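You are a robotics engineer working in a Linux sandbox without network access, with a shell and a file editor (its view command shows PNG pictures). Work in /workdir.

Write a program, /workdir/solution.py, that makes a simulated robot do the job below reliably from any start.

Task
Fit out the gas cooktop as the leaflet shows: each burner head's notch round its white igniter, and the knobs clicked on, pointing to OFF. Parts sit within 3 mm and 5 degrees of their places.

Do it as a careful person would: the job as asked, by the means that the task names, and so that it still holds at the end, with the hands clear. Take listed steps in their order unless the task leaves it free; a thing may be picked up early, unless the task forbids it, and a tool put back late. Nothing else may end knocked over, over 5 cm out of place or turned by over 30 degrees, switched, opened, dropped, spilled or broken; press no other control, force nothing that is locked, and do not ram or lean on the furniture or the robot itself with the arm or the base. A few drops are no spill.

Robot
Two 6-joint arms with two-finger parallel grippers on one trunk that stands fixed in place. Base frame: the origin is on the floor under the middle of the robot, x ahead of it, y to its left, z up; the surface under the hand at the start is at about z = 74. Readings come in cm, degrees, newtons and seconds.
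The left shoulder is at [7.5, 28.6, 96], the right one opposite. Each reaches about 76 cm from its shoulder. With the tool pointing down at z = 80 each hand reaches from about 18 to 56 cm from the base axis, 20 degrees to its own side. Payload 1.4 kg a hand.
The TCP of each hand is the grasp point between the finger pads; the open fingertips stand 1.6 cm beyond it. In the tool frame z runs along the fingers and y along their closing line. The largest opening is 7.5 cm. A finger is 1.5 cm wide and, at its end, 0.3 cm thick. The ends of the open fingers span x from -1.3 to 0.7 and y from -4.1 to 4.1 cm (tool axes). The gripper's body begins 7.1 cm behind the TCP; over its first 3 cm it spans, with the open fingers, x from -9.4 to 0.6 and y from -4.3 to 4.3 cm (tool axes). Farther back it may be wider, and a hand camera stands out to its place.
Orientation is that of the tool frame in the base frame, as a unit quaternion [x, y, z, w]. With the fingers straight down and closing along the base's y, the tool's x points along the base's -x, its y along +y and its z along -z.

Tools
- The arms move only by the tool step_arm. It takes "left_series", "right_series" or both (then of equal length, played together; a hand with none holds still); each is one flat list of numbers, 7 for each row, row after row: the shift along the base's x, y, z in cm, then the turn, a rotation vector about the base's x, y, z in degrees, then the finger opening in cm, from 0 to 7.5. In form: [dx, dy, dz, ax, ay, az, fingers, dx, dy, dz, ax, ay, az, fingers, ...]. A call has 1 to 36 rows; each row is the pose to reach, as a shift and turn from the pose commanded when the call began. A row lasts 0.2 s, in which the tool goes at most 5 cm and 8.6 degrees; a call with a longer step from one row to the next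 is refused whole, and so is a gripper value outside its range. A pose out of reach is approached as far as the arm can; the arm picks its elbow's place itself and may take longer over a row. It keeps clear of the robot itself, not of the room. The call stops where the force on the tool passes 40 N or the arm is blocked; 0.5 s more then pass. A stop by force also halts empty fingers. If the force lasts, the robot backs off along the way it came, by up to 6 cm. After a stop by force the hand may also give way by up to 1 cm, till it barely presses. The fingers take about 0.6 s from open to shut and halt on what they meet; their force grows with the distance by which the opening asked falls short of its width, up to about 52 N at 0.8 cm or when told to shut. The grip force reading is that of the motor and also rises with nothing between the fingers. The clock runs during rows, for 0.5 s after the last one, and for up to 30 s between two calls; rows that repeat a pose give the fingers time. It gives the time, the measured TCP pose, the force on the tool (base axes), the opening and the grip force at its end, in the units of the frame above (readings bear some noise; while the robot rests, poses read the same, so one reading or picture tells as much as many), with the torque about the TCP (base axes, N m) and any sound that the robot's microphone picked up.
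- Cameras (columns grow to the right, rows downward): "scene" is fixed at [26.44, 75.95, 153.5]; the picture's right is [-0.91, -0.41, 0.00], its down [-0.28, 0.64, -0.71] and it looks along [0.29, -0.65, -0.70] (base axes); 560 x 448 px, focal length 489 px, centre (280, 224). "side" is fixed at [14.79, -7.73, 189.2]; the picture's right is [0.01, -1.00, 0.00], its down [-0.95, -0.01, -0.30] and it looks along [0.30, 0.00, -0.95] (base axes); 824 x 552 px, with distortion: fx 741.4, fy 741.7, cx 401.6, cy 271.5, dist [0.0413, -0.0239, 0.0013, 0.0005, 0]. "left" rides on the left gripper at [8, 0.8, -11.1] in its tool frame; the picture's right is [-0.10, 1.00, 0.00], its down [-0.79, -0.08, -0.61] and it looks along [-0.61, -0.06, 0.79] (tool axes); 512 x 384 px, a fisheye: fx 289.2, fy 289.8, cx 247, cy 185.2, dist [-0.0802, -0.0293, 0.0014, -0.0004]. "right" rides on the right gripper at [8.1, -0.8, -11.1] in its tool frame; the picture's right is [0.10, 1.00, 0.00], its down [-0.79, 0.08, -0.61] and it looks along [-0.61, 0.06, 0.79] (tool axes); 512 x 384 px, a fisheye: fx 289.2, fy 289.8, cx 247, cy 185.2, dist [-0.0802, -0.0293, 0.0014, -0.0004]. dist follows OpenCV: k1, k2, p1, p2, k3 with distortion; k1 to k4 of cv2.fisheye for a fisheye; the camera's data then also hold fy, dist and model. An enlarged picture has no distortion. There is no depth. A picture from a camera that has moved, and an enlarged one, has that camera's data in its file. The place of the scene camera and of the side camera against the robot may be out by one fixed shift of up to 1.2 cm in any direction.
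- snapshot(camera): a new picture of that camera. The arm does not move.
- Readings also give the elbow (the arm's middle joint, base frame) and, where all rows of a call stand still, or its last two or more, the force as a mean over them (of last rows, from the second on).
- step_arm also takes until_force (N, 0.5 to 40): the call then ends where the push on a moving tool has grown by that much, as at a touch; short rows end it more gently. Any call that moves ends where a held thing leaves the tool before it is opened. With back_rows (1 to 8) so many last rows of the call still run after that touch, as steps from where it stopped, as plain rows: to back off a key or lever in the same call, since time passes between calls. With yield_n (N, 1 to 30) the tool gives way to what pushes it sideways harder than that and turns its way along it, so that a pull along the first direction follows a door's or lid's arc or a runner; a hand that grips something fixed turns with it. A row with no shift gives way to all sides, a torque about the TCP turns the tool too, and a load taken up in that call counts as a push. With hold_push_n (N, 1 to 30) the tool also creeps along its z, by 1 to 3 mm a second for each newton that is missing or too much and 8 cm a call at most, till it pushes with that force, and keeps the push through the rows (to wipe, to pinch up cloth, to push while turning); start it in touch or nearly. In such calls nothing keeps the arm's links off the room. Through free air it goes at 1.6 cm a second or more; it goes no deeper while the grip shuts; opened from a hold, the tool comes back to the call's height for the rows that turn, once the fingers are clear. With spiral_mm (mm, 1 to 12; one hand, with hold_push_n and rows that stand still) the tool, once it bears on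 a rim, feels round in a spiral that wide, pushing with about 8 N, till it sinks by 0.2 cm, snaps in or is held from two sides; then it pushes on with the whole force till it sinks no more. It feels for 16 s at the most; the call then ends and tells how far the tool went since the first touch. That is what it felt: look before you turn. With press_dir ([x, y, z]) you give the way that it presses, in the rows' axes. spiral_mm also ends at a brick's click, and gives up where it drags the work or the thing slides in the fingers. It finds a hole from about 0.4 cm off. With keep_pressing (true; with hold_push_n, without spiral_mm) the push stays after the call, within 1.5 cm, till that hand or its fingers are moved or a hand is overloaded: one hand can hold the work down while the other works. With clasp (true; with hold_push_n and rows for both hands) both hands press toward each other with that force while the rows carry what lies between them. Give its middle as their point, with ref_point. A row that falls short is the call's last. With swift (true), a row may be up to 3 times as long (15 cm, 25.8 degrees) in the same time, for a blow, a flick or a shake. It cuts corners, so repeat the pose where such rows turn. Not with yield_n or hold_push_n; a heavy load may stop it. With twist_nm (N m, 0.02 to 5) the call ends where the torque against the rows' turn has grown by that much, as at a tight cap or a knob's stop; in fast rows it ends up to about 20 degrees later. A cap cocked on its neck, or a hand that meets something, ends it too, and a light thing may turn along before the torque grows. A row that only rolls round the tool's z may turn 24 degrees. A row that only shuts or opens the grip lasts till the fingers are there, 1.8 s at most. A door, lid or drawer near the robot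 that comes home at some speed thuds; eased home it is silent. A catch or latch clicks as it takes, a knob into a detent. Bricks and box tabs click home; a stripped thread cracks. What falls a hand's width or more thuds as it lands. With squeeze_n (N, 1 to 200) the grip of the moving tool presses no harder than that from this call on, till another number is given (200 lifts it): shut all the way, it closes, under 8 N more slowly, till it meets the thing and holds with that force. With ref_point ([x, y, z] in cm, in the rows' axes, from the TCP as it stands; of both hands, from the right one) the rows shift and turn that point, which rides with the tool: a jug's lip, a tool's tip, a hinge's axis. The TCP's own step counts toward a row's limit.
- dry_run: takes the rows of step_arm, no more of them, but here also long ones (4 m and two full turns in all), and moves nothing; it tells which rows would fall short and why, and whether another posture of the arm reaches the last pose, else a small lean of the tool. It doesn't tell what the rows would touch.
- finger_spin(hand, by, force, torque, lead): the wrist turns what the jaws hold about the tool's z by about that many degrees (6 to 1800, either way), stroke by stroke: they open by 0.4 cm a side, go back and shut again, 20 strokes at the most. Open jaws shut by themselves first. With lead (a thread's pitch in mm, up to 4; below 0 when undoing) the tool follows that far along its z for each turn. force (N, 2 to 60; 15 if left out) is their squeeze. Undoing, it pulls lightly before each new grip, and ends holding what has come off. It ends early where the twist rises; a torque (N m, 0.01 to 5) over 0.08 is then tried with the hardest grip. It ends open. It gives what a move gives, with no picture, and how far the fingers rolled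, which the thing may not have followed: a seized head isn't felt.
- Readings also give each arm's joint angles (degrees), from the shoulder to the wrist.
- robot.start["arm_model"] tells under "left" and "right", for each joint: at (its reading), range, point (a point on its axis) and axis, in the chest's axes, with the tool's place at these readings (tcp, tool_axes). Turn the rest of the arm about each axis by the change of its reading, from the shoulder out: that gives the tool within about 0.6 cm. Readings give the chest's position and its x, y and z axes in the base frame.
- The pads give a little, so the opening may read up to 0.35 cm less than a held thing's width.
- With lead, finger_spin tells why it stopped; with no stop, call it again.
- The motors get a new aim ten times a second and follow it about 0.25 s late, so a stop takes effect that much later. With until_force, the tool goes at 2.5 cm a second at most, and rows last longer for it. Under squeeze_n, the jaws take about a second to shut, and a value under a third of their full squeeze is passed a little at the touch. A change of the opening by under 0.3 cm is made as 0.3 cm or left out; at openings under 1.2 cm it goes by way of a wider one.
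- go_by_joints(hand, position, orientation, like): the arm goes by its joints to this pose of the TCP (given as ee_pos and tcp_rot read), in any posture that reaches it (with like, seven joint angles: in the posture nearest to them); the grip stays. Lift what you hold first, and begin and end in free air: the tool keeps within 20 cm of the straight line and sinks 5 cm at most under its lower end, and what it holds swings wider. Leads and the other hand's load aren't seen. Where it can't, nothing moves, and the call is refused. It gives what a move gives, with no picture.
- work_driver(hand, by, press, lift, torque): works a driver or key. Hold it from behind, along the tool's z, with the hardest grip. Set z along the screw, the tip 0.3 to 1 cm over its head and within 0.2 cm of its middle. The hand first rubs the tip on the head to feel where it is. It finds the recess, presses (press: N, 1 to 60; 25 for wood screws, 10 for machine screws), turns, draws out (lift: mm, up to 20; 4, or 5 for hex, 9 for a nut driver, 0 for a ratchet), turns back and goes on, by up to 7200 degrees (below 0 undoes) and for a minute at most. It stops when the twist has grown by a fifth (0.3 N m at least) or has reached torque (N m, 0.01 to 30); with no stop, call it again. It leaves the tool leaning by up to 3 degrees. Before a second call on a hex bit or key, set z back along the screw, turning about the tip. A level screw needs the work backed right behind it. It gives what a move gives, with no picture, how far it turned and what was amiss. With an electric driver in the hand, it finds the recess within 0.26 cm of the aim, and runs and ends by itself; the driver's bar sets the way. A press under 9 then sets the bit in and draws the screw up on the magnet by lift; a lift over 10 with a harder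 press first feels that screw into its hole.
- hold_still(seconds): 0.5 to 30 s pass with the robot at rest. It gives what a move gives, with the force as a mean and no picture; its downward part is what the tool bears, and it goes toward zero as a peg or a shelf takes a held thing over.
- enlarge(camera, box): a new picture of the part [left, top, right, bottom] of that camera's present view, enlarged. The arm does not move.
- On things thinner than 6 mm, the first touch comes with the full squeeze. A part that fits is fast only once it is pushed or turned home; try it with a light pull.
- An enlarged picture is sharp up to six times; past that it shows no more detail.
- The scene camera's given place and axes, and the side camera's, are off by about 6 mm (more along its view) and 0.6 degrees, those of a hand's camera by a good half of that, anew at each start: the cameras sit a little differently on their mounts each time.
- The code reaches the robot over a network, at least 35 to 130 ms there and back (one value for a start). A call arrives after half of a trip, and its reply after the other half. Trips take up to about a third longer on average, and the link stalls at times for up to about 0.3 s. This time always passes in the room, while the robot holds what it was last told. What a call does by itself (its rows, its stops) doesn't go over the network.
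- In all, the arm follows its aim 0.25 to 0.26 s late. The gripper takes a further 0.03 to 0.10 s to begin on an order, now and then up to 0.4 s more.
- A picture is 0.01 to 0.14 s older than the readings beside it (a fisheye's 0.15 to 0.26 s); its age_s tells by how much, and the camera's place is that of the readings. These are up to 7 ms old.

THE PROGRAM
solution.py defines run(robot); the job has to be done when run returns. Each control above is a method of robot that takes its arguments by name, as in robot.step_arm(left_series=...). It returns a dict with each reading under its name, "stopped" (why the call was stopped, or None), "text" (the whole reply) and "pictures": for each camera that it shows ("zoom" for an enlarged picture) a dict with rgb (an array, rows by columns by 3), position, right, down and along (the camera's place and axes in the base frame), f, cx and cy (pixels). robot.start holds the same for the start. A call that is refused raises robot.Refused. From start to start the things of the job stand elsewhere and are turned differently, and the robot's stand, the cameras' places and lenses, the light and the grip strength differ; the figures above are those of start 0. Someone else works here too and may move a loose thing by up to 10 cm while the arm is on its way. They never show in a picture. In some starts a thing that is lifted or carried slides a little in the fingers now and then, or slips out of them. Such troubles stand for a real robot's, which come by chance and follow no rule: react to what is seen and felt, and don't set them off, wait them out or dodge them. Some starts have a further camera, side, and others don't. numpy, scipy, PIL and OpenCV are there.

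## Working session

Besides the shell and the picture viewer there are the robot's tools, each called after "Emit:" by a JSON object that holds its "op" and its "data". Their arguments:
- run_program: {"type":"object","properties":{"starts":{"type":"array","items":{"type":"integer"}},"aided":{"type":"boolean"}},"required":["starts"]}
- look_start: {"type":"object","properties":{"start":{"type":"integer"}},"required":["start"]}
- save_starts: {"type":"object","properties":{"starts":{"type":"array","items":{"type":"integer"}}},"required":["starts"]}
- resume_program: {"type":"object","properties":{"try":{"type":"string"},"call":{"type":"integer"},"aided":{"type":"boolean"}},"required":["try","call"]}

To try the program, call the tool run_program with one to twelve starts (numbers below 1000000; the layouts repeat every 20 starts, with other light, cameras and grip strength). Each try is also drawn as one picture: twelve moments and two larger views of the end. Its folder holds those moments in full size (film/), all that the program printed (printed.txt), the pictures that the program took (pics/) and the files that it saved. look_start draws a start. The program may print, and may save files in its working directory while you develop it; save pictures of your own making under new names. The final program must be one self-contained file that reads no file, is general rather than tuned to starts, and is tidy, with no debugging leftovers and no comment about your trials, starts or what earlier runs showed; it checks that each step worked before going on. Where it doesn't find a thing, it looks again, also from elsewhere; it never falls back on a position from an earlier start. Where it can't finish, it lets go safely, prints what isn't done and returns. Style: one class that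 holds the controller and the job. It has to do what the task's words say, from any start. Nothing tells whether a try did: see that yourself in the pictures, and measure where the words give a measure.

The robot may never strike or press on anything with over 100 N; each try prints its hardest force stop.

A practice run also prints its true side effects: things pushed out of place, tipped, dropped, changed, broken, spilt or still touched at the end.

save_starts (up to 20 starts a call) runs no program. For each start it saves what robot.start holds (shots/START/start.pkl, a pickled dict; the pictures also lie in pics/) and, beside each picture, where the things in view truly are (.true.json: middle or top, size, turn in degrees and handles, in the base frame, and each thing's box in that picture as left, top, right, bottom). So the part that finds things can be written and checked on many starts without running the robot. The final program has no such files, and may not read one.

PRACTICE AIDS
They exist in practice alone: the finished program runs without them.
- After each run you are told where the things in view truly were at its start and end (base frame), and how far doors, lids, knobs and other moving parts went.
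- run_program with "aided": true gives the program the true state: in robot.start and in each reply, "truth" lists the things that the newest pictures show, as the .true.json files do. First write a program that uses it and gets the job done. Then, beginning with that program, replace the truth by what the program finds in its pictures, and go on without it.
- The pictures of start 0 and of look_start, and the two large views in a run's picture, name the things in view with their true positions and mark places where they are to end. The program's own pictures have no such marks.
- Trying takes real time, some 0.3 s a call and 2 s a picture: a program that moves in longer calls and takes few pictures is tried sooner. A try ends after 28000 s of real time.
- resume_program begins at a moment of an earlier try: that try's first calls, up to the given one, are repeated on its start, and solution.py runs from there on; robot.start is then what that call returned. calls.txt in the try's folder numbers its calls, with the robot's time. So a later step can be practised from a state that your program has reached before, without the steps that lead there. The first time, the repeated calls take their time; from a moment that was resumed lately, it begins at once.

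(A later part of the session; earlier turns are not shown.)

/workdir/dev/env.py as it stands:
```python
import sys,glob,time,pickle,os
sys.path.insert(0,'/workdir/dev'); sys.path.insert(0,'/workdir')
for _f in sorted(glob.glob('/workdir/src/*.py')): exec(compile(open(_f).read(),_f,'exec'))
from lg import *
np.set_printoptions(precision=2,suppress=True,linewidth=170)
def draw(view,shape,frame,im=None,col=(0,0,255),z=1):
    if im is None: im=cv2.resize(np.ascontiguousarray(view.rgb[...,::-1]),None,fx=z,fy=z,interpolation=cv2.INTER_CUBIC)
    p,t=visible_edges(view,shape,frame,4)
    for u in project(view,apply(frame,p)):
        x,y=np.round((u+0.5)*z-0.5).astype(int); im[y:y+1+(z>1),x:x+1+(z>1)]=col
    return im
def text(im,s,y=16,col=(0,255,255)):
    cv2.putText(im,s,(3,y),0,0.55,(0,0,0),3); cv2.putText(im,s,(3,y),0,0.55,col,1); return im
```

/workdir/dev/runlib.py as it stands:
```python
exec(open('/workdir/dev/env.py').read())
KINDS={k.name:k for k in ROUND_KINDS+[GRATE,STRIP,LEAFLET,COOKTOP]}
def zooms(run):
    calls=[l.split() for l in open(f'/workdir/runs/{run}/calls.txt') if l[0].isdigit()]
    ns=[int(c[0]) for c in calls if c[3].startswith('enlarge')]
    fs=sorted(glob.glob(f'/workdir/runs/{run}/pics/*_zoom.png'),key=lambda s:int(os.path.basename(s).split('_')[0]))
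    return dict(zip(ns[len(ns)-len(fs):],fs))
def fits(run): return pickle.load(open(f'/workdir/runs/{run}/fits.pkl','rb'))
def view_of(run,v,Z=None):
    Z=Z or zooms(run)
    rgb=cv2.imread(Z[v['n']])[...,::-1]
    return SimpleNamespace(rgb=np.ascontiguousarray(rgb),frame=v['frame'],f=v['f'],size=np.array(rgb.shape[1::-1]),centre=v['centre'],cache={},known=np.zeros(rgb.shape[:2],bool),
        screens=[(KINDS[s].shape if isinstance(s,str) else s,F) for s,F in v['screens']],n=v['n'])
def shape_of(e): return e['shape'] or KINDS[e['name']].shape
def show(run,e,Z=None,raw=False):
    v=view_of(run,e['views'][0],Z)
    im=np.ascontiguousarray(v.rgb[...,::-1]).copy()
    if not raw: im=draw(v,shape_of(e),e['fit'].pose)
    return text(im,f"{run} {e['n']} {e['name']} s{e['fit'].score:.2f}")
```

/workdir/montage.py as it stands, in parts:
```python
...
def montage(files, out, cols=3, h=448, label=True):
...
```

Emit:
{"op": "run_program", "data": {"starts": [5000,5001,5002,5003,5004,5005,5006,5007,5008,5009], "aided": false}}

```text
start 5000: the program ran to its end; ended at 790 s after 514 calls; force stops 0; side effects: none; picture: runs/029_start5000/film.png
truly, at the start (base frame, cm): large burner head middle [45.7, 24.8, 75.2], turned 43.0 degrees; large flame ring middle [52.1, -43.1, 74.7], turned -129.0 degrees; large burner cap middle [41.5, -35.1, 74.7], turned 114.0 degrees; burner grate middle [78.0, 32.6, 76.9], turned 19.0 degrees; small burner head middle [41.3, 0.5, 75.2], turned 128.0 degrees; small flame ring middle [40.3, -15.1, 74.7], turned 81.0 degrees; small burner cap middle [52.4, -28.5, 74.7], turned 87.0 degrees; burner grate middle [76.7, -40.6, 76.9], turned 22.0 degrees; control knob middle [59.7, 31.7, 75.2], turned -60.0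 degrees; control knob middle [43.2, 41.5, 75.2], turned -172.0 degrees
truly, at the end (base frame, cm): large burner head middle [62.5, 8.0, 78.9], turned -90.0 degrees; large flame ring middle [62.6, 8.0, 80.3], turned -106.0 degrees; large burner cap middle [62.6, 8.0, 81.1], turned 173.0 degrees; burner grate middle [62.6, 8.0, 80.5], turned 0.0 degrees; small burner head middle [62.5, -12.0, 78.9], turned -90.0 degrees; small flame ring middle [62.5, -11.9, 80.3], turned 22.0 degrees; small burner cap middle [62.5, -12.0, 81.1], turned 38.0 degrees; burner grate middle [62.4, -11.9, 80.5], turned 0.0 degrees; control knob middle [50.2, -6.5, 78.9], turned -90.0 degrees; control knob middle [50.2, 2.5, 78.9], turned -90.0 degrees
Trouble: the right arm was stopped: stopped in row 5 (right hand): the held thing left the tool; the commanded pose is now the measured one
Trouble: the right arm was stopped: stopped in row 7 (right hand): the held thing left the tool; the commanded pose is now the measured one

start 5001: the program ran to its end; ended at 1089 s after 676 calls; force stops 0; side effects: none; picture: runs/029_start5001/film.png
truly, at the start (base frame, cm): large burner head middle [57.0, 24.6, 75.2], turned 143.0 degrees; large flame ring middle [45.3, -26.8, 74.7], turned -179.0 degrees; large burner cap middle [55.9, -32.2, 74.7], turned 29.0 degrees; burner grate middle [80.2, 31.7, 76.9], turned -170.0 degrees; small burner head middle [47.2, 38.5, 75.2], turned 143.0 degrees; small flame ring middle [61.5, -48.2, 74.7], turned -6.0 degrees; small burner cap middle [39.0, -0.7, 74.7], turned 149.0 degrees; burner grate middle [78.5, -42.2, 76.9], turned -99.0 degrees; control knob middle [55.5, 37.0, 75.2], turned 124.0 degrees; control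 knob middle [66.3, 37.9, 75.2], turned 176.0 degrees
truly, at the end (base frame, cm): large burner head middle [62.6, 8.0, 78.9], turned -90.0 degrees; large flame ring middle [62.6, 8.0, 80.3], turned -138.0 degrees; large burner cap middle [62.7, 8.0, 81.1], turned 139.0 degrees; burner grate middle [62.5, 8.0, 80.5], turned -180.0 degrees; small burner head middle [62.5, -12.0, 78.9], turned -90.0 degrees; small flame ring middle [62.5, -12.0, 80.3], turned 34.0 degrees; small burner cap middle [62.5, -12.1, 81.1], turned -120.0 degrees; burner grate middle [62.5, -12.0, 80.5], turned -90.0 degrees; control knob middle [50.2, 2.5, 78.9], turned -90.0 degrees; control knob middle [50.2, -6.5, 78.9], turned -90.0 degrees
Trouble: the left arm was stopped: stopped in row 4 (left hand): the held thing left the tool; the commanded pose is now the measured one
Trouble: the right arm was stopped: stopped in row 4 (right hand): the held thing left the tool; the commanded pose is now the measured one
Trouble: the right arm was stopped: stopped in row 5 (right hand): the held thing left the tool; the commanded pose is now the measured one
Trouble: the right arm was stopped: stopped in row 6 (right hand): the held thing left the tool; the commanded pose is now the measured one

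start 5002: the program ran to its end; ended at 609 s after 437 calls; force stops 0; side effects: none; picture: runs/029_start5002/film.png
truly, at the start (base frame, cm): large burner head middle [35.1, 22.7, 75.2], turned 69.0 degrees; large flame ring middle [34.1, 5.8, 74.7], turned -45.0 degrees; large burner cap middle [30.6, -35.0, 74.7], turned 9.0 degrees; burner grate middle [65.0, 34.7, 76.9], turned 96.0 degrees; small burner head middle [32.0, 41.1, 75.2], turned 80.0 degrees; small flame ring middle [63.1, -28.6, 74.7], turned 81.0 degrees; small burner cap middle [30.4, -15.7, 74.7], turned -138.0 degrees; burner grate middle [77.9, -31.8, 76.9], turned -6.0 degrees; control knob middle [68.9, 18.8, 75.2], turned -155.0 degrees; control knob middle [34.8, 30.7, 75.2], turned -88.0 degrees
truly, at the end (base frame, cm): large burner head middle [57.5, 13.0, 78.9], turned -90.0 degrees; large flame ring middle [57.5, 13.1, 80.3], turned 34.0 degrees; large burner cap middle [57.5, 13.1, 81.1], turned -10.0 degrees; burner grate middle [57.6, 13.1, 80.5], turned 90.0 degrees; small burner head middle [57.5, -7.0, 78.9], turned -90.0 degrees; small flame ring middle [57.5, -6.9, 80.3], turned 100.0 degrees; small burner cap middle [57.6, -6.9, 81.1], turned 143.0 degrees; burner grate middle [57.4, -6.9, 80.5], turned 0.0 degrees; control knob middle [45.2, -1.5, 78.9], turned -91.0 degrees; control knob middle [45.2, 7.5, 78.9], turned -91.0 degrees

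start 5003: the program ran to its end; ended at 621 s after 448 calls; force stops 0; side effects: none; picture: runs/029_start5003/film.png
truly, at the start (base frame, cm): large burner head middle [36.6, 14.0, 75.2], turned 34.0 degrees; large flame ring middle [37.7, -27.0, 74.7], turned 99.0 degrees; large burner cap middle [60.4, -14.5, 74.7], turned -36.0 degrees; burner grate middle [65.0, 56.7, 76.9], turned 61.0 degrees; small burner head middle [27.4, 47.8, 75.2], turned 35.0 degrees; small flame ring middle [37.0, -4.6, 74.7], turned -30.0 degrees; small burner cap middle [48.8, -16.8, 74.7], turned 121.0 degrees; burner grate middle [59.9, -31.6, 76.9], turned 86.0 degrees; control knob middle [41.7, 49.6, 75.2], turned 71.0 degrees; control knob middle [28.6, 21.1, 75.2], turned 54.0 degrees
truly, at the end (base frame, cm): large burner head middle [57.5, 23.0, 78.9], turned -90.0 degrees; large flame ring middle [57.6, 23.1, 80.3], turned 130.0 degrees; large burner cap middle [57.5, 23.0, 81.1], turned 114.0 degrees; burner grate middle [57.5, 22.9, 80.5], turned 0.0 degrees; small burner head middle [57.6, 3.0, 78.9], turned -91.0 degrees; small flame ring middle [57.5, 3.0, 80.3], turned 19.0 degrees; small burner cap middle [57.5, 2.9, 81.1], turned 131.0 degrees; burner grate middle [57.5, 3.0, 80.5], turned 90.0 degrees; control knob middle [45.2, 17.5, 78.9], turned -90.0 degrees; control knob middle [45.2, 8.5, 78.9], turned -90.0 degrees
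Trouble: the small burner head is not where it was
Trouble: the small burner head is not where it was

start 5004: the program ran to its end; ended at 620 s after 427 calls; force stops 0; side effects: none; picture: runs/029_start5004/film.png
truly, at the start (base frame, cm): large burner head middle [42.8, 28.2, 75.3], turned 162.0 degrees; large flame ring middle [56.8, -37.1, 74.7], turned -85.0 degrees; large burner cap middle [61.2, -46.4, 74.7], turned -100.0 degrees; burner grate middle [74.4, 44.0, 76.9], turned -69.0 degrees; small burner head middle [31.0, 36.1, 75.2], turned 138.0 degrees; small flame ring middle [55.2, -20.4, 74.7], turned 159.0 degrees; small burner cap middle [37.5, -1.7, 74.7], turned 143.0 degrees; burner grate middle [76.6, -28.4, 76.9], turned -84.0 degrees; control knob middle [38.3, 11.6, 75.2], turned 117.0 degrees; control knob middle [49.3, 47.4, 75.2], turned 43.0 degrees
truly, at the end (base frame, cm): large burner head middle [57.5, 13.0, 78.9], turned -90.0 degrees; large flame ring middle [57.5, 13.0, 80.3], turned -13.0 degrees; large burner cap middle [57.5, 13.0, 81.1], turned -40.0 degrees; burner grate middle [57.6, 13.0, 80.5], turned -90.0 degrees; small burner head middle [57.5, -7.0, 78.9], turned -90.0 degrees; small flame ring middle [57.6, -7.0, 80.3], turned 108.0 degrees; small burner cap middle [57.5, -7.0, 81.1], turned 163.0 degrees; burner grate middle [57.5, -7.1, 80.5], turned -90.0 degrees; control knob middle [45.2, -1.5, 78.9], turned -90.0 degrees; control knob middle [45.2, 7.5, 78.9], turned -90.0 degrees

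start 5005: the program ran to its end; ended at 2025 s after 1376 calls; force stops 0; side effects: none; picture: runs/029_start5005/film.png
truly, at the start (base frame, cm): large burner head middle [53.4, 35.0, 75.3], turned 54.0 degrees; large flame ring middle [52.2, -41.3, 74.7], turned -83.0 degrees; large burner cap middle [43.8, -36.2, 74.7], turned -99.0 degrees; burner grate middle [75.9, 40.6, 76.9], turned 129.0 degrees; small burner head middle [34.0, 19.8, 75.2], turned -18.0 degrees; small flame ring middle [68.4, -23.0, 74.7], turned -173.0 degrees; small burner cap middle [42.4, -11.0, 74.7], turned 30.0 degrees; burner grate middle [76.7, -36.4, 76.9], turned 15.0 degrees; control knob middle [69.4, 26.1, 75.2], turned -93.0 degrees; control knob middle [40.6, 23.5, 75.2], turned -11.0 degrees
truly, at the end (base frame, cm): large burner head middle [62.5, 13.0, 78.9], turned -90.0 degrees; large flame ring middle [65.1, -21.3, 75.5], turned -122.0 degrees; large burner cap middle [43.8, -36.2, 74.7], turned -99.0 degrees; burner grate middle [75.9, 40.6, 76.9], turned 129.0 degrees; small burner head middle [62.6, -7.0, 78.9], turned -90.0 degrees; small flame ring middle [66.1, -23.1, 74.7], turned -162.0 degrees; small burner cap middle [42.4, -11.0, 74.7], turned 30.0 degrees; burner grate middle [76.7, -36.4, 76.9], turned 15.0 degrees; control knob middle [50.2, -1.5, 78.9], turned -90.0 degrees; control knob middle [50.2, 7.5, 78.9], turned -90.0 degrees
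Trouble: the left arm was stopped: stopped in row 3 (left hand): the held thing left the tool; the commanded pose is now the measured one
Trouble: the left arm was stopped: stopped in row 4 (left hand): the held thing left the tool; the commanded pose is now the measured one
Trouble: the right arm was stopped: stopped in row 3 (right hand): the held thing left the tool; the commanded pose is now the measured one
Trouble: no large flame ring is within reach for the large burner
Trouble: no large flame ring is within reach for the large burner
Trouble: no large flame ring is within reach for the large burner
Trouble: the right arm was stopped: stopped in row 4 (right hand): the held thing left the tool; the commanded pose is now the measured one
Trouble: no small flame ring is within reach for the small burner
Trouble: no small flame ring is within reach for the small burner
Trouble: no small flame ring is within reach for the small burner
Trouble: no large flame ring is within reach for the large burner
Trouble: no large flame ring is within reach for the large burner
Trouble: no large flame ring is within reach for the large burner
Trouble: no small flame ring is within reach for the small burner
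Trouble: no small flame ring is within reach for the small burner
Trouble: no small flame ring is within reach for the small burner
Not done: the large burner has no large flame ring.
Not done: the small burner has no small flame ring.
Not done: the large burner has no large burner cap.
Not done: the small burner has no small burner cap.
Not done: the large burner has no burner grate.
Not done: the small burner has no burner grate.

start 5006: the program ran to its end; ended at 581 s after 401 calls; force stops 0; side effects: none; picture: runs/029_start5006/film.png
truly, at the start (base frame, cm): large burner head middle [41.5, 24.9, 75.3], turned 124.0 degrees; large flame ring middle [32.8, -2.3, 74.7], turned -71.0 degrees; large burner cap middle [47.8, -27.0, 74.7], turned 152.0 degrees; burner grate middle [63.4, 39.5, 76.9], turned 13.0 degrees; small burner head middle [29.1, 7.0, 75.2], turned 91.0 degrees; small flame ring middle [28.6, -22.4, 74.7], turned 111.0 degrees; small burner cap middle [48.4, -39.4, 74.7], turned 143.0 degrees; burner grate middle [69.5, -41.8, 76.9], turned -35.0 degrees; control knob middle [67.8, 23.7, 75.2], turned -16.0 degrees; control knob middle [52.3, 26.4, 75.2], turned 170.0 degrees
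truly, at the end (base frame, cm): large burner head middle [57.6, 8.0, 78.9], turned -90.0 degrees; large flame ring middle [57.7, 8.0, 80.3], turned 9.0 degrees; large burner cap middle [57.7, 8.1, 81.1], turned 133.0 degrees; burner grate middle [57.6, 8.1, 80.5], turned 0.0 degrees; small burner head middle [57.5, -12.0, 78.9], turned -90.0 degrees; small flame ring middle [57.5, -12.0, 80.3], turned 40.0 degrees; small burner cap middle [57.6, -12.1, 81.1], turned 134.0 degrees; burner grate middle [57.5, -12.0, 80.5], turned 0.0 degrees; control knob middle [45.2, -6.5, 78.9], turned -91.0 degrees; control knob middle [45.2, 2.5, 78.9], turned -90.0 degrees
Trouble: the large burner head is not where it was

start 5007: the program ran to its end; ended at 539 s after 384 calls; force stops 0; side effects: none; picture: runs/029_start5007/film.png
truly, at the start (base frame, cm): large burner head middle [35.4, -6.1, 75.2], turned 100.0 degrees; large flame ring middle [37.8, -15.7, 74.7], turned -8.0 degrees; large burner cap middle [42.7, -43.0, 74.7], turned -144.0 degrees; burner grate middle [69.6, 34.9, 76.9], turned 74.0 degrees; small burner head middle [28.9, 18.9, 75.2], turned -125.0 degrees; small flame ring middle [34.5, -27.8, 74.7], turned -70.0 degrees; small burner cap middle [51.2, -29.8, 74.7], turned 53.0 degrees; burner grate middle [69.3, -37.3, 76.9], turned 143.0 degrees; control knob middle [51.4, 22.9, 75.2], turned -160.0 degrees; control knob middle [46.3, 38.4, 75.2], turned 71.0 degrees
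truly, at the end (base frame, cm): large burner head middle [57.5, 8.0, 78.9], turned -90.0 degrees; large flame ring middle [57.6, 8.1, 80.3], turned -8.0 degrees; large burner cap middle [57.6, 8.2, 81.1], turned -45.0 degrees; burner grate middle [57.6, 8.0, 80.5], turned 90.0 degrees; small burner head middle [57.5, -12.0, 78.9], turned -91.0 degrees; small flame ring middle [57.6, -12.0, 80.3], turned -120.0 degrees; small burner cap middle [57.6, -12.0, 81.1], turned 43.0 degrees; burner grate middle [57.5, -11.9, 80.5], turned -180.0 degrees; control knob middle [45.2, -6.5, 78.9], turned -90.0 degrees; control knob middle [45.2, 2.5, 78.9], turned -90.0 degrees
Trouble: the burner grate is not where it was

start 5008: the program ran to its end; ended at 737 s after 497 calls; force stops 0; side effects: none; picture: runs/029_start5008/film.png
truly, at the start (base frame, cm): large burner head middle [33.4, 32.9, 75.2], turned -82.0 degrees; large flame ring middle [33.0, -29.1, 74.7], turned -88.0 degrees; large burner cap middle [55.3, -48.5, 74.7], turned -117.0 degrees; burner grate middle [76.3, 30.6, 76.9], turned -175.0 degrees; small burner head middle [51.6, 29.7, 75.2], turned -58.0 degrees; small flame ring middle [42.9, -41.6, 74.7], turned -74.0 degrees; small burner cap middle [36.3, -18.9, 74.7], turned 73.0 degrees; burner grate middle [76.7, -48.6, 76.9], turned 10.0 degrees; control knob middle [57.8, 19.2, 75.2], turned -74.0 degrees; control knob middle [60.7, 29.2, 75.2], turned 147.0 degrees
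truly, at the end (base frame, cm): large burner head middle [57.5, 3.0, 78.9], turned -91.0 degrees; large flame ring middle [57.6, 3.0, 80.3], turned 2.0 degrees; large burner cap middle [57.6, 3.1, 81.1], turned -68.0 degrees; burner grate middle [57.6, 3.0, 80.5], turned -180.0 degrees; small burner head middle [57.5, -17.1, 78.9], turned -90.0 degrees; small flame ring middle [57.5, -17.0, 80.3], turned 26.0 degrees; small burner cap middle [57.5, -16.9, 81.1], turned 3.0 degrees; burner grate middle [57.5, -17.0, 80.5], turned 0.0 degrees; control knob middle [45.2, -11.5, 78.9], turned -90.0 degrees; control knob middle [45.2, -2.5, 78.9], turned -90.0 degrees
Trouble: the right arm was stopped: stopped in row 5 (right hand): the held thing left the tool; the commanded pose is now the measured one
Trouble: the right arm was stopped: stopped in row 7 (right hand): the held thing left the tool; the commanded pose is now the measured one
Trouble: the right arm was stopped: stopped in row 2 (right hand): the held thing left the tool; the commanded pose is now the measured one
Trouble: the left arm was stopped: stopped in row 16 (left hand): the held thing left the tool; the commanded pose is now the measured one

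start 5009: the program ran to its end; ended at 690 s after 479 calls; force stops 0; side effects: none; picture: runs/029_start5009/film.png
truly, at the start (base frame, cm): large burner head middle [34.7, 0.4, 75.2], turned -126.0 degrees; large flame ring middle [27.9, -11.6, 74.7], turned -60.0 degrees; large burner cap middle [53.1, -38.2, 74.7], turned -111.0 degrees; burner grate middle [70.0, 32.3, 76.9], turned -38.0 degrees; small burner head middle [35.1, 24.2, 75.2], turned -15.0 degrees; small flame ring middle [46.3, -55.4, 74.7], turned -143.0 degrees; small burner cap middle [39.6, -44.1, 74.7], turned -162.0 degrees; burner grate middle [75.0, -49.7, 76.9], turned -155.0 degrees; control knob middle [68.2, -9.7, 75.2], turned -169.0 degrees; control knob middle [32.9, 9.1, 75.2], turned -93.0 degrees
truly, at the end (base frame, cm): large burner head middle [57.6, 3.0, 78.9], turned -90.0 degrees; large flame ring middle [57.7, 3.0, 80.3], turned 0.0 degrees; large burner cap middle [57.7, 3.1, 81.1], turned -3.0 degrees; burner grate middle [57.6, 2.9, 80.5], turned 0.0 degrees; small burner head middle [57.5, -17.0, 78.9], turned -90.0 degrees; small flame ring middle [57.5, -17.0, 80.3], turned -22.0 degrees; small burner cap middle [57.5, -17.0, 81.1], turned 177.0 degrees; burner grate middle [57.4, -16.9, 80.5], turned 180.0 degrees; control knob middle [45.2, -11.5, 78.9], turned -89.0 degrees; control knob middle [45.2, -2.5, 78.9], turned -89.0 degrees
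Trouble: the right arm was stopped: stopped in row 4 (right hand): the held thing left the tool; the commanded pose is now the measured one
Trouble: the right arm was stopped: stopped in row 5 (right hand): the held thing left the tool; the commanded pose is now the measured one
Trouble: the right arm was stopped: stopped in row 5 (right hand): the held thing left the tool; the commanded pose is now the measured one
```

View /workdir/runs/029_start5005/film.png

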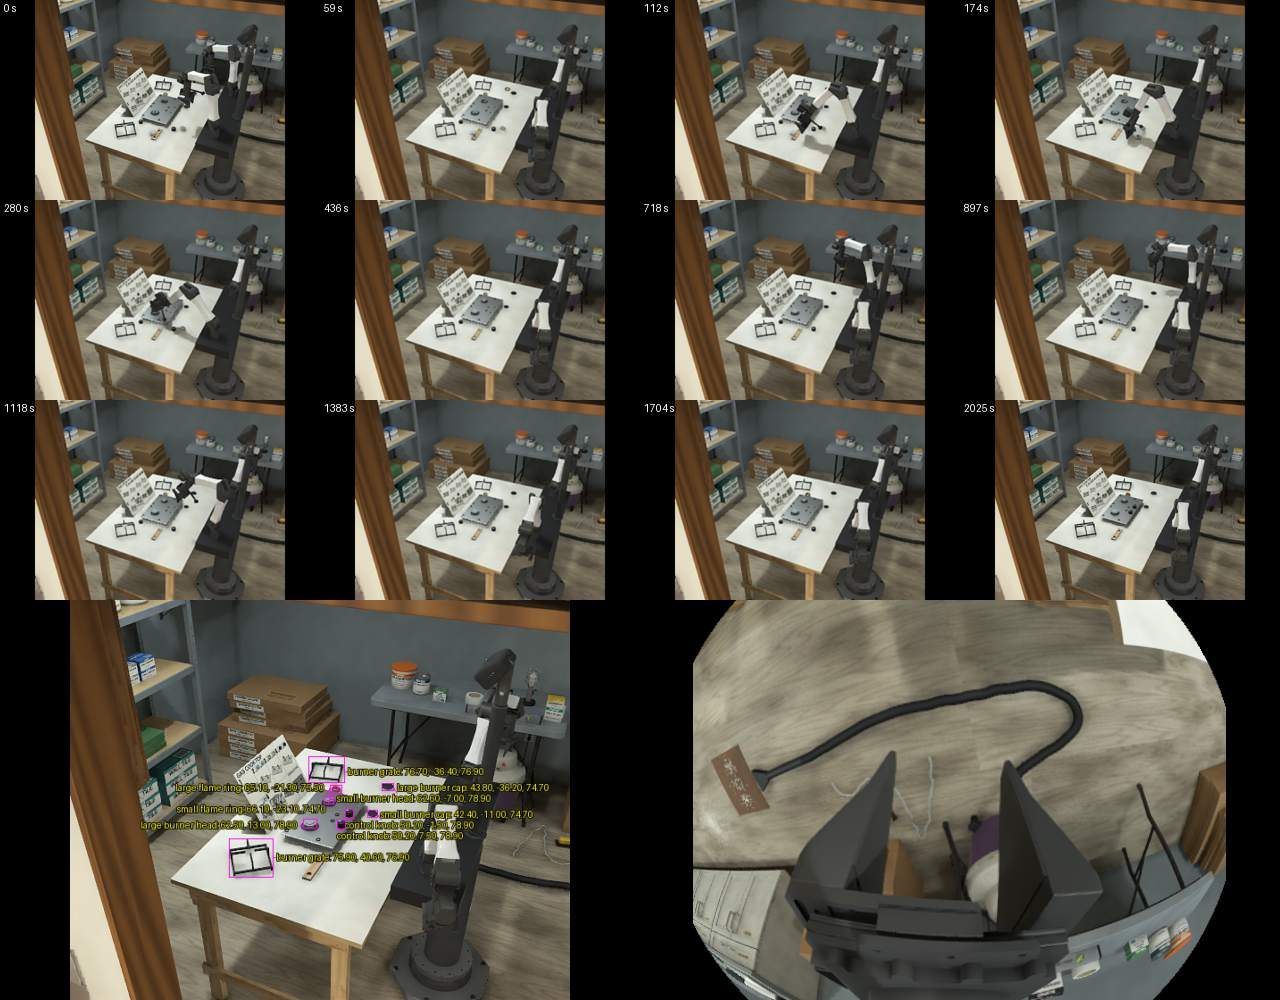

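```bash
cd /workdir; ls runs/029_start5005 runs/029_start5005/film; ls runs/029_start5005/pics | wc -l; grep -n "left the tool" runs/029_start5005/calls.txt | cut -c1-220; head -5 runs/029_start5005/calls.txt | cut -c1-250; cat dev/tail.py
```

```text
runs/029_start5005:
calls.txt
film
film.png
pics
printed.txt
solution.py

runs/029_start5005/film:
00_0s.png
01_59s.png
02_112s.png
03_174s.png
04_280s.png
05_436s.png
06_718s.png
07_897s.png
08_1118s.png
09_1383s.png
10_1704s.png
11_2025s.png
2086
1 2.6 s step_arm
2 2.7 s enlarge
3 7.4 s step_arm
4 9.0 s step_arm
5 9.1 s enlarge


# ================= DEV HARNESS =================
import pickle as _pk, time as _tm, traceback as _tb, functools as _ft
np.set_printoptions(precision=2,suppress=True,linewidth=200)
_D=SimpleNamespace(depth=0,n=0,job=None,truth=[],fits=[],t0=_tm.time(),f=None)
def _say(*a):
    if _D.f is None: _D.f=open('notes.txt','a')
    print(f'[{_D.n}]'+' '*_D.depth,*a,file=_D.f,flush=True)
def _P(F):
    if F is None: return 'None'
    if F[2,2]<-0.2: return f"T({F[0,3]:.2f},{F[1,3]:.2f},{F[2,3]:.2f} h{np.degrees(np.arctan2(-F[0,1],F[1,1])):.1f} t{180-lean_of(F):.1f})"
    return f"({F[0,3]:.2f},{F[1,3]:.2f},{F[2,3]:.2f} y{yaw_of(F):.1f} l{lean_of(F):.1f})"
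def _A(a):
    if isinstance(a,np.ndarray) and a.shape==(4,4): return _P(a)
    if a is ROUGH: return 'ROUGH'
    if a is FINE: return 'FINE'
    if isinstance(a,SimpleNamespace):
        if hasattr(a,'cost'): return f'move {a.cost:.1f}'+(f' {a.hand} {_P(a.part.pose@a.grasp)} -> {_P(a.goal@a.grasp)} final={a.final}' if np.isfinite(a.cost) else '')
        if hasattr(a,'kind'): return a.kind.name
        if hasattr(a,'name'): return a.name
        return 'ns'
    if isinstance(a,(float,np.floating)): return f'{a:.2f}'
    if isinstance(a,list): return f'[{len(a)}]'
    return str(a)
class _Rob:
    def __init__(s,r): s._r=r; s.start=r.start; s.Refused=r.Refused
    def __getattr__(s,name):
        fn=getattr(s._r,name)
        def call(**kw):
            r=fn(**kw); _D.n+=1
            if r.get('truth'): _D.truth=r['truth']
            if name=='enlarge' and _D.n<4: _say('enlarge keys',list(r))
            if name not in('enlarge','snapshot'):
                h='left' if 'left_series' in kw or kw.get('hand')=='left' else 'right'
                rows=np.reshape(kw.get(h+'_series',[0]*7),(-1,7))
                extra=[l for l in r['text'].split('\n') if l.strip() and not l.startswith(('left_','right_','chest','clock','truth')) and 'joints allow' not in l]
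                p0=np.array(_D.job.reading[h+'_ee_pos']); 
                if h+'_ee_pos' in r: _say(f" ~{h[0]} n{len(rows)} d{rows[-1,:3]} r{norm(rows[-1,3:6]):.1f} got{np.array(r[h+'_ee_pos'])-p0} F{np.array(r[h+'_contact_force'])} w{r[h+'_gripper_width']}/{r[h+'_finger_force']}",{k:v for k,v in kw.items() if 'series' not in k} or '',r['stopped'] or '',' | '.join(extra)[:300])
            return r
        return call
def _wrap(name,enter=True):
    fn=getattr(CooktopJob,name)
    def w(self,*a,**k):
        if enter: _say(name,*map(_A,a)); _D.depth+=1
        try: r=fn(self,*a,**k)
        except Exception as e:
            if not getattr(e,'told',0): _say('!! TROUBLE in',name,e,'' if type(e) is RuntimeError else _tb.format_exc()); e.told=1
            raise
        finally:
            if enter: _D.depth-=1
        if name=='correct_arm':
            e=self.arm_error[a[0]]; _say(' err',e[:3,3],turn_of(e[:3,:3]))
        elif name=='sight_held':
            G=inverse(self.held.grasp); _say(' held',_P(self.held_pose()),'in tool',G[:3,3],G[:3,2],_T(self.held))
        elif name=='examine_fallen': _say('examine_fallen',a[0],_A(a[1]),_P(a[2][0]),len(a[2]),'->',[(_P(q.pose),float(round(q.likeness,2))) for q in r],r and _T(a[1],r[0].pose))
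        elif name=='inspect': _say('inspect ->',_P(a[1].pose),_T(a[1]))
        elif name=='seek': r and _say('FOUND',a[0],_A(a[2]),_P(a[2].pose),_T(a[2]))
        elif name=='examine': _say('examine',a[0],_A(a[1]),_P(a[2]),'->',r and (_P(r.pose),round(r.score,2),_T(a[1],r.pose)))
        elif name in('insert','set_down'): _say(' =>',[(p.kind.name,_P(p.pose),bool(p.seat),_T(p)) for p in self.parts if p is _D.last])
        elif name=='unconfirmed':
            if r: _say('unconfirmed',[(p.kind.name,_P(p.pose),p.lost) for p in r])
        elif r is not None and name not in('photograph',): _say(' ->' if enter else name,_A(r))
        if name=='approach': _D.last=a[1]
        return r
    setattr(CooktopJob,name,w)
def _T(part,F=None):
    F=part.pose if F is None else F
    if part is _D.job.held: F=_D.job.held_pose()
    if F is None: return ''
    c=apply(F,part.kind.shape.middle); T=[t for t in _D.truth if t['name']==part.kind.name]
    if not T: return ''
    t=min(T,key=lambda t:norm(c-t['centre']))
    return f"truth{np.array(t['centre'])-c} y{wrap(t['yaw']+90):.0f} l{t['tilt']}"
for _n in 'calibrate_camera register take_bearings survey search check_table check_seats approach pick set_down insert line_up lower sink release press_home recover fill travel give_up_held'.split():
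    if hasattr(CooktopJob,_n): _wrap(_n)
for _n in 'correct_arm sight_held examine examine_fallen inspect seek next_move unconfirmed carry'.split(): _wrap(_n,False)
_NAMES={id(k.shape):k.name for k in ROUND_KINDS+[GRATE,STRIP,LEAFLET,COOKTOP,COOKTOP_OUTLINE]}
_photo=CooktopJob.photograph
def _ph(self,*a,**k):
    v=_photo(self,*a,**k); v.n=_D.n; return v
CooktopJob.photograph=_ph
def _rec(views,shape,guess,doubt,tries,f):
    nm=_NAMES.get(id(shape),'fingers')
    scr=lambda v:[(_NAMES.get(id(s)) or s,F) for s,F in v.screens]
    _D.fits.append(dict(n=_D.n,name=nm,views=[dict(n=v.n,frame=v.frame,f=v.f,centre=v.centre,screens=scr(v)) for v in views],guess=guess,doubt=np.array(doubt),tries=tries,fit=f,truth=_D.truth,shape=shape if nm=='fingers' else None))
    return nm
_find=find
def find(view,shape,guess,doubt,tries=40):
    t=_tm.time(); f=_find(view,shape,guess,doubt,tries); nm=_rec([view],shape,guess,doubt,tries,f)
    d=inverse(guess)@f.pose
    _say(f' find {nm} s{f.score:.2f} c{f.count:.0f} d{d[:3,3]} r{turn_of(d[:3,:3]).round(1)} {_tm.time()-t:.1f}s')
    return f
_by=best_yaw
def best_yaw(view,shape,frame):
    F,e=_by(view,shape,frame); _say(f' yaw {yaw_of(inverse(frame)@F):.0f} ev{e:.1f}'); return F,e
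def _drops(job):
    rnd=np.random.default_rng(_D.start); done=set(); trav=job.travel
    def travel(hand,goal):
        part=job.held
        if part is None or id(part) in done: return trav(hand,goal)
        done.add(id(part))
        if rnd.random()>(0.25 if part.kind is GRATE or part.kind.reversible else 0.65): return trav(hand,goal)
        T=job.tool(hand); frames,_=job.route(hand,goal,job.arm_error[hand])
        if rnd.random()<0.3 or part.kind is GRATE:
            k=rnd.integers(1,len(frames)); job.go(hand,frames[0]); job.play(hand,[job.as_read(F,job.arm_error[hand]) for F in frames[1:k+1]]); how='route'
        else:
            best=None
            for _ in range(400):
                p=np.array([np.clip(T[0,3]+rnd.uniform(-12,4),30,56),np.clip(T[1,3]+rnd.uniform(-6,6),-42,42),84.5])
                F=tool_pose(p,rnd.uniform(-180,180),rnd.uniform(-75,75)); lean=lean_of(F@inverse(part.grasp))
                if joint_room(hand,F)>8 and clearance(F,7.5,job.obstacles([part]))>1.5 and not job.over_cooktop(F):
                    c=abs(lean-115)+rnd.uniform(0,25)
                    if best is None or c<best[0]: best=c,F,lean
            if best is None: return trav(hand,goal)
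            trav(hand,best[1]); how=f'tumble {best[2]:.0f}'
        _say('DROP',part.kind.name,how,_P(job.held_pose()))
        job.set_opening(hand,7.5); job.play(hand,[job.read_pose(hand)]*3); job.nudge(hand,UP*2); job.set_opening(hand,0.0)
        raise RuntimeError('forced drop')
    job.travel=travel
def run(robot):
    import os; _say(os.getcwd())
    _D.start=int(os.getcwd().split('start')[-1].split('_')[0]); rob=_Rob(robot)
    if 200<=_D.start<500:
        rob.start=dict(robot.start); rob.start['pictures']={k:v for k,v in robot.start['pictures'].items() if k!='side'}
    job=_D.job=CooktopJob(rob)
    if 300<=_D.start<400: job.room_cameras=[]
    if 400<=_D.start<600: _drops(job)
    try: DEV(job) if 'DEV' in globals() else job.run()
    except Exception: _say(_tb.format_exc()); print(_tb.format_exc()[-300:])
    finally:
        _pk.dump(_D.fits,open('fits.pkl','wb'))
        _pk.dump(dict(cooktop=job.cooktop.pose,leaflet=job.leaflet.pose,strip=job.strip.pose,parts=[p.pose for p in job.parts]),open('state.pkl','wb'))
        _say('END',f'{_tm.time()-_D.t0:.0f}s real, cpu {_tm.process_time():.0f}s')
```

```bash
cd /workdir && ls runs/029_start5005/pics | head -12; awk '{print $1,$2,$4}' runs/029_start5005/calls.txt | sed -n '150,330p' | awk '{printf "%s:%s:%s  ", $1,$2,substr($3,1,1)}'; echo; cat dev/vb.py; cat runs/029_start5005/printed.txt | head
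```

```text
000_left.json
000_left.png
000_right.json
000_right.png
000_scene.json
000_scene.png
000_side.json
000_side.png
002_zoom.json
002_zoom.png
006_zoom.json
006_zoom.png
150:216.2:s  151:217.2:s  152:218.2:s  153:219.1:s  154:220.1:s  155:220.2:e  156:221.9:s  157:223.0:s  158:223.1:e  159:227.8:s  160:227.8:e  161:228.5:e  162:231.2:e  163:233.6:e  164:236.0:e  165:238.8:e  166:241.6:e  167:250.4:s  168:252.2:s  169:252.3:e  170:254.8:s  171:254.9:e  172:257.7:s  173:257.8:e  174:259.3:s  175:260.3:s  176:262.0:s  177:262.0:e  178:264.0:s  179:268.0:s  180:269.0:s  181:269.1:e  182:269.5:e  183:272.0:s  184:272.1:e  185:274.6:s  186:274.7:e  187:277.1:s  188:277.2:e  189:279.6:s  190:279.7:e  191:282.3:s  192:282.3:e  193:283.9:s  194:284.9:s  195:285.9:s  196:285.9:e  197:288.0:s  198:289.2:s  199:289.3:e  200:290.0:e  201:290.3:e  202:292.8:s  203:298.4:s  204:301.5:s  205:302.7:s  206:308.5:s  207:314.1:s  208:315.4:s  209:316.4:s  210:316.5:e  211:319.1:s  212:319.1:e  213:321.4:s  214:321.5:e  215:323.7:s  216:323.8:e  217:326.4:s  218:327.4:s  219:330.9:s  220:331.0:e  221:332.1:e  222:334.8:s  223:334.9:e  224:337.5:s  225:337.6:e  226:339.1:s  227:340.1:s  228:341.1:s  229:341.2:e  230:343.3:s  231:344.5:s  232:344.5:e  233:345.2:e  234:349.9:s  235:350.9:s  236:354.5:s  237:355.7:s  238:355.8:e  239:358.8:s  240:358.9:e  241:361.1:s  242:361.2:e  243:363.5:s  244:363.5:e  245:365.7:s  246:366.6:s  247:367.6:s  248:368.6:s  249:369.6:s  250:370.5:s  251:371.5:s  252:372.5:s  253:373.4:s  254:374.4:s  255:375.4:s  256:382.6:s  257:384.4:s  258:386.1:s  259:386.1:e  260:392.7:s  261:393.7:s  262:393.8:e  263:394.2:e  264:397.9:e  265:398.4:e  266:400.8:e  267:403.3:e  268:405.4:e  269:407.3:e  270:409.7:e  271:412.5:e  272:412.6:e  273:412.7:e  274:412.9:e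  275:413.0:e  276:413.1:e  277:413.2:e  278:413.3:e  279:413.5:e  280:413.6:e  281:413.7:e  282:413.8:e  283:414.0:e  284:414.1:e  285:414.2:e  286:414.3:e  287:414.4:e  288:414.6:e  289:421.0:e  290:424.9:e  291:426.0:e  292:429.3:e  293:430.7:e  294:432.4:e  295:436.1:e  296:437.7:e  297:437.8:e  298:437.9:e  299:438.0:e  300:438.1:e  301:438.2:e  302:438.4:e  303:438.4:e  304:438.6:e  305:438.7:e  306:438.8:e  307:438.9:e  308:439.0:e  309:439.1:e  310:439.2:e  311:439.3:e  312:439.4:e  313:439.5:e  314:445.8:e  315:447.0:e  316:448.9:e  317:450.7:e  318:452.4:e  319:453.1:e  320:453.9:e  321:460.4:s  322:461.8:s  323:461.9:e  324:462.7:e  325:462.8:e  326:462.9:e  327:463.0:e  328:463.1:e  329:463.2:e  330:463.3:e  
# vb.py out cols h RUN:n,n,fK  best fit at call n (fK: film frame K)
exec(open('/workdir/dev/runlib.py').read())
ims=[]
for a in sys.argv[4:]:
    run,ns=a.split(':'); F=fits(run); Z=zooms(run)
    for n in ns.split(','):
        if n[0]=='f': ims.append(cv2.imread(sorted(glob.glob(f'/workdir/runs/{run}/film/*'))[int(n[1:])])); continue
        n=int(n); es=[e for e in F if e['n']==n]
        ims.append(show(run,max(es,key=lambda e:e['fit'].score),Z) if es else text(cv2.imread(Z[n]),f'{run} {n}'))
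montage(ims,sys.argv[1],int(sys.argv[2]),int(sys.argv[3]))
Trouble: the left arm was stopped: stopped in row 3 (left hand): the held thing left the tool; the commanded pose is now the measured one
Trouble: the left arm was stopped: stopped in row 4 (left hand): the held thing left the tool; the commanded pose is now the measured one
Trouble: the right arm was stopped: stopped in row 3 (right hand): the held thing left the tool; the commanded pose is now the measured one
Trouble: no large flame ring is within reach for the large burner
Trouble: no large flame ring is within reach for the large burner
Trouble: no large flame ring is within reach for the large burner
Trouble: the right arm was stopped: stopped in row 4 (right hand): the held thing left the tool; the commanded pose is now the measured one
Trouble: no small flame ring is within reach for the small burner
Trouble: no small flame ring is within reach for the small burner
Trouble: no small flame ring is within reach for the small burner
```

```bash
cd /workdir && cat dev/runlib.py | head -40; python3 - <<'E'
exec(open('/workdir/dev/runlib.py').read())
run='029_start5005'
Z=zooms(run)
ims=[text(cv2.imread(Z[n]),f'{n}') for n in (238,240,242,244,259,262,263,264,265,266,267,268)]
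montage(ims,'tmp/a.png',4,330)
E
```

```text
exec(open('/workdir/dev/env.py').read())
KINDS={k.name:k for k in ROUND_KINDS+[GRATE,STRIP,LEAFLET,COOKTOP]}
def zooms(run):
    calls=[l.split() for l in open(f'/workdir/runs/{run}/calls.txt') if l[0].isdigit()]
    ns=[int(c[0]) for c in calls if c[3].startswith('enlarge')]
    fs=sorted(glob.glob(f'/workdir/runs/{run}/pics/*_zoom.png'),key=lambda s:int(os.path.basename(s).split('_')[0]))
    return dict(zip(ns[len(ns)-len(fs):],fs))
def fits(run): return pickle.load(open(f'/workdir/runs/{run}/fits.pkl','rb'))
def view_of(run,v,Z=None):
    Z=Z or zooms(run)
    rgb=cv2.imread(Z[v['n']])[...,::-1]
    return SimpleNamespace(rgb=np.ascontiguousarray(rgb),frame=v['frame'],f=v['f'],size=np.array(rgb.shape[1::-1]),centre=v['centre'],cache={},known=np.zeros(rgb.shape[:2],bool),
        screens=[(KINDS[s].shape if isinstance(s,str) else s,F) for s,F in v['screens']],n=v['n'])
def shape_of(e): return e['shape'] or KINDS[e['name']].shape
def show(run,e,Z=None,raw=False):
    v=view_of(run,e['views'][0],Z)
    im=np.ascontiguousarray(v.rgb[...,::-1]).copy()
    if not raw: im=draw(v,shape_of(e),e['fit'].pose)
    return text(im,f"{run} {e['n']} {e['name']} s{e['fit'].score:.2f}")
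```

View /workdir/tmp/a.png

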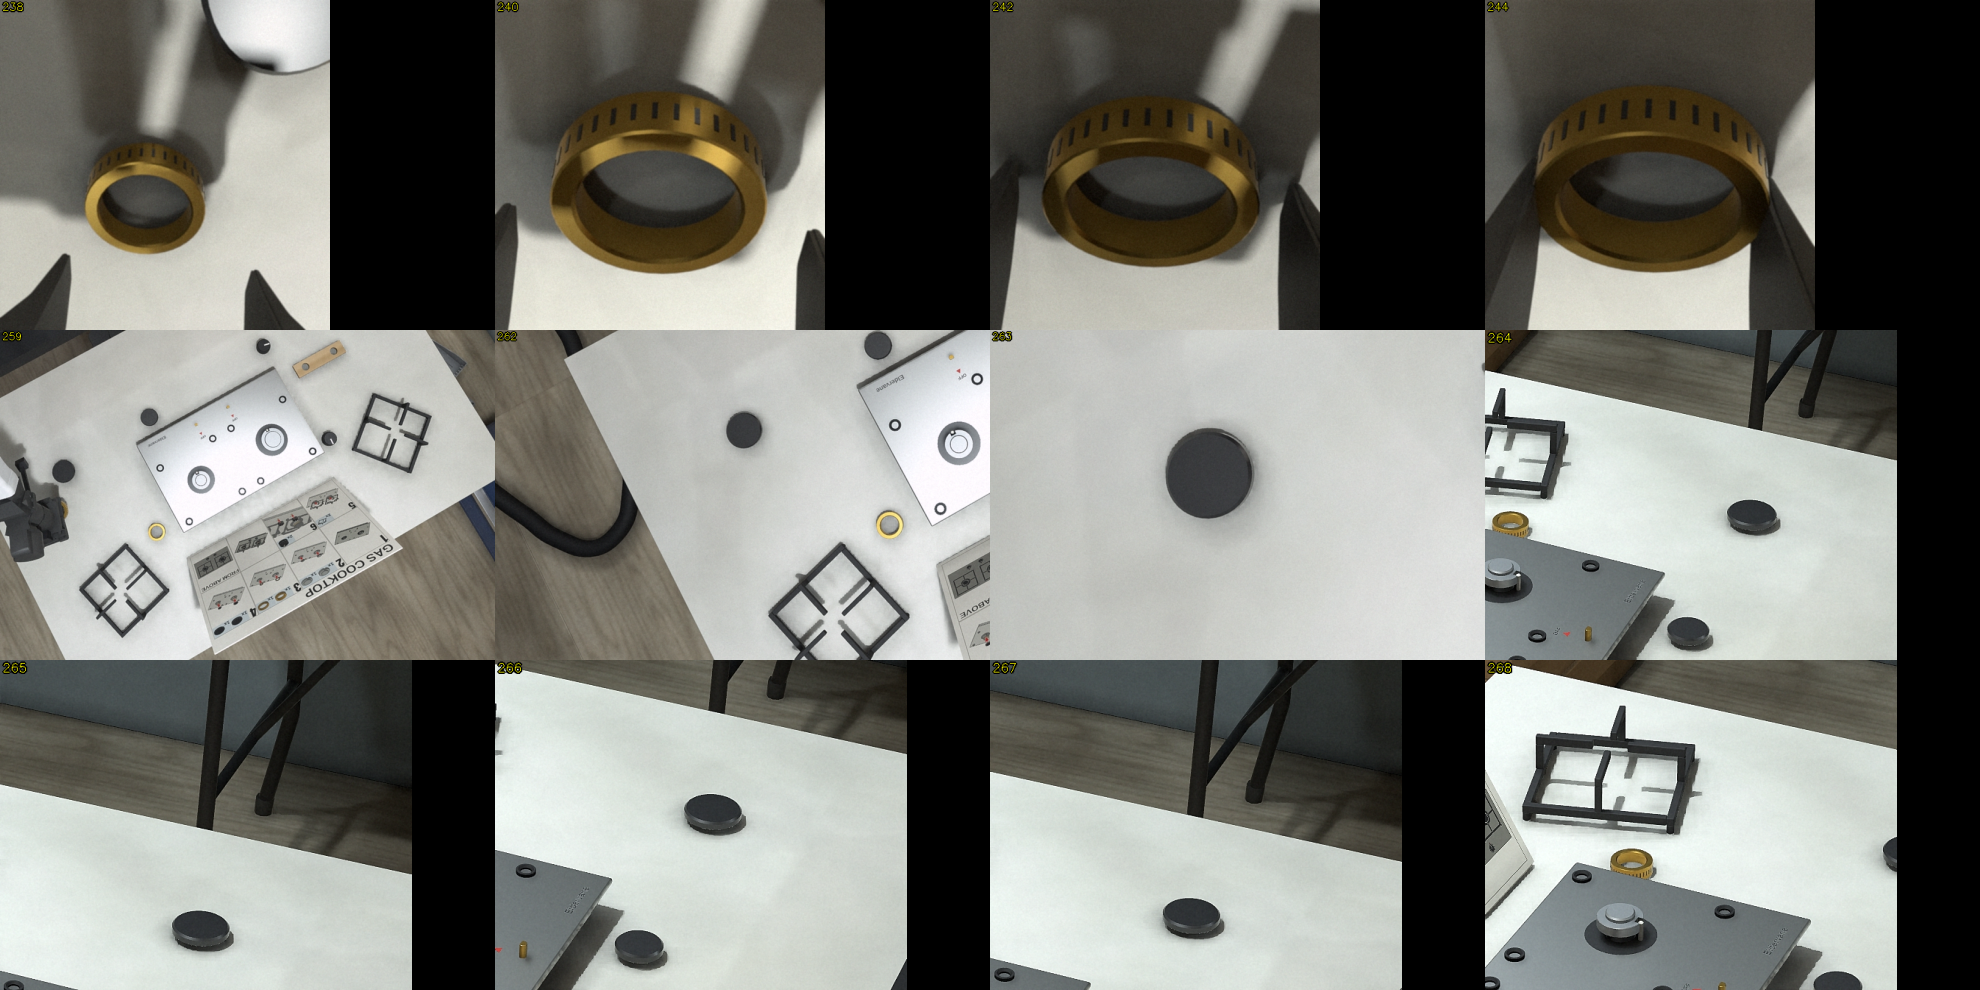

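```bash
cd /workdir && python3 - <<'E'
exec(open('/workdir/dev/runlib.py').read())
run='029_start5005'
Z=zooms(run)
im=cv2.imread(Z[259]); h,w=im.shape[:2]
a=cv2.resize(im[int(.35*h):int(.75*h),:int(.25*w)],None,fx=3,fy=3,interpolation=cv2.INTER_CUBIC)
print(im.shape)
import re
fs=sorted(glob.glob(f'runs/{run}/pics/*'),key=lambda s:int(os.path.basename(s).split('_')[0]))
print(set(re.sub(r'^\d+_','',os.path.basename(f)) for f in fs))
print(os.path.basename(Z[244]),os.path.basename(Z[259]))
calls=[l.split() for l in open(f'/workdir/runs/{run}/calls.txt') if l[0].isdigit()]
print([int(c[0]) for c in calls if c[3].startswith('step') and 260<int(c[0])<1100])
cv2.imwrite('tmp/a.png',a)
E
sed -n '245,258p' runs/029_start5005/calls.txt
```

```text
(549, 824, 3)
{'left.png', 'side.json', 'right.json', 'right.png', 'scene.png', 'side.png', 'left.json', 'zoom.json', 'zoom.png', 'scene.json'}
280_zoom.png 296_zoom.png
[261, 321, 322, 345, 346, 347, 348, 370, 371, 372, 373, 392, 393, 394, 395, 415, 416, 417, 418, 443, 444, 445, 446, 470, 471, 472, 492, 493, 494, 495, 518, 569, 570, 593, 594, 595, 596, 618, 619, 620, 621, 639, 640, 641, 642, 661, 662, 663, 664, 689, 690, 691, 692, 716, 717, 718, 737, 738, 739, 740, 763, 814, 815, 838, 839, 840, 841, 863, 864, 865, 866, 885, 886, 953, 954, 977, 978, 979, 980, 1002, 1003, 1004, 1005, 1023, 1024, 1025, 1026, 1045, 1046, 1047, 1048, 1073, 1074, 1075, 1076]
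245 365.7 s step_arm
246 366.6 s step_arm
247 367.6 s step_arm
248 368.6 s step_arm
249 369.6 s step_arm
250 370.5 s step_arm
251 371.5 s step_arm
252 372.5 s step_arm
253 373.4 s step_arm
254 374.4 s step_arm
255 375.4 s step_arm
256 382.6 s step_arm
257 384.4 s step_arm
258 386.1 s step_arm
```

View /workdir/tmp/a.png

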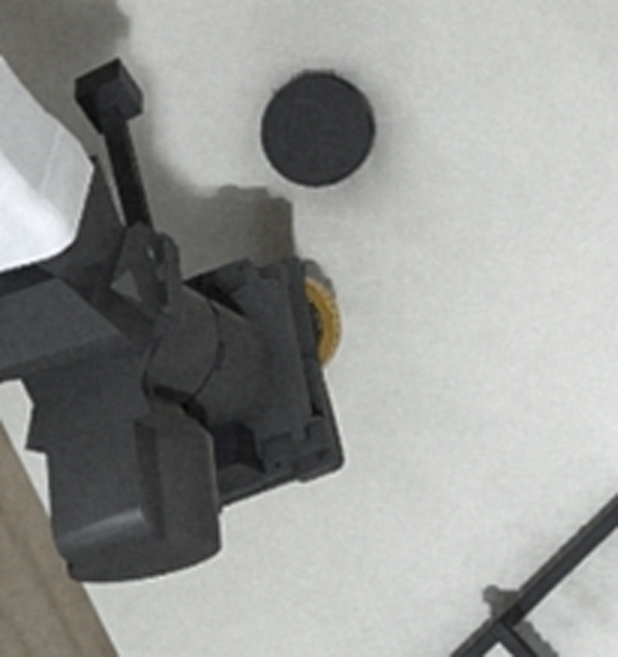

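```bash
cd /workdir && python3 - <<'E'
exec(open('/workdir/dev/runlib.py').read())
run='029_start5005'
Z=zooms(run)
ims=[]
for k in (6,7,8):
    im=cv2.imread(sorted(glob.glob(f'runs/{run}/film/*'))[k]); print(im.shape)
    h,w=im.shape[:2]
    ims.append(cv2.resize(im[int(.15*h):int(.6*h),int(.4*w):int(.85*w)],None,fx=3,fy=3,interpolation=cv2.INTER_CUBIC))
calls=[l.split() for l in open(f'/workdir/runs/{run}/calls.txt') if l[0].isdigit()]
print([(int(c[0]),c[1]) for c in calls if c[3].startswith('step') and 690<int(c[0])<960])
ims+=[text(cv2.imread(Z[n]),f'{n}') for n in (349,350,351,352,353,354)]
montage(ims,'tmp/a.png',3,450)
E
```

```text
(400, 640, 3)
(400, 640, 3)
(400, 640, 3)
[(691, '974.2'), (692, '977.0'), (716, '1001.2'), (717, '1003.6'), (718, '1008.7'), (737, '1035.7'), (738, '1040.0'), (739, '1040.9'), (740, '1041.7'), (763, '1069.3'), (814, '1117.8'), (815, '1119.2'), (838, '1155.6'), (839, '1157.0'), (840, '1162.7'), (841, '1164.1'), (863, '1211.3'), (864, '1212.7'), (865, '1218.4'), (866, '1220.0'), (885, '1259.8'), (886, '1261.6'), (953, '1358.8'), (954, '1360.2')]
```

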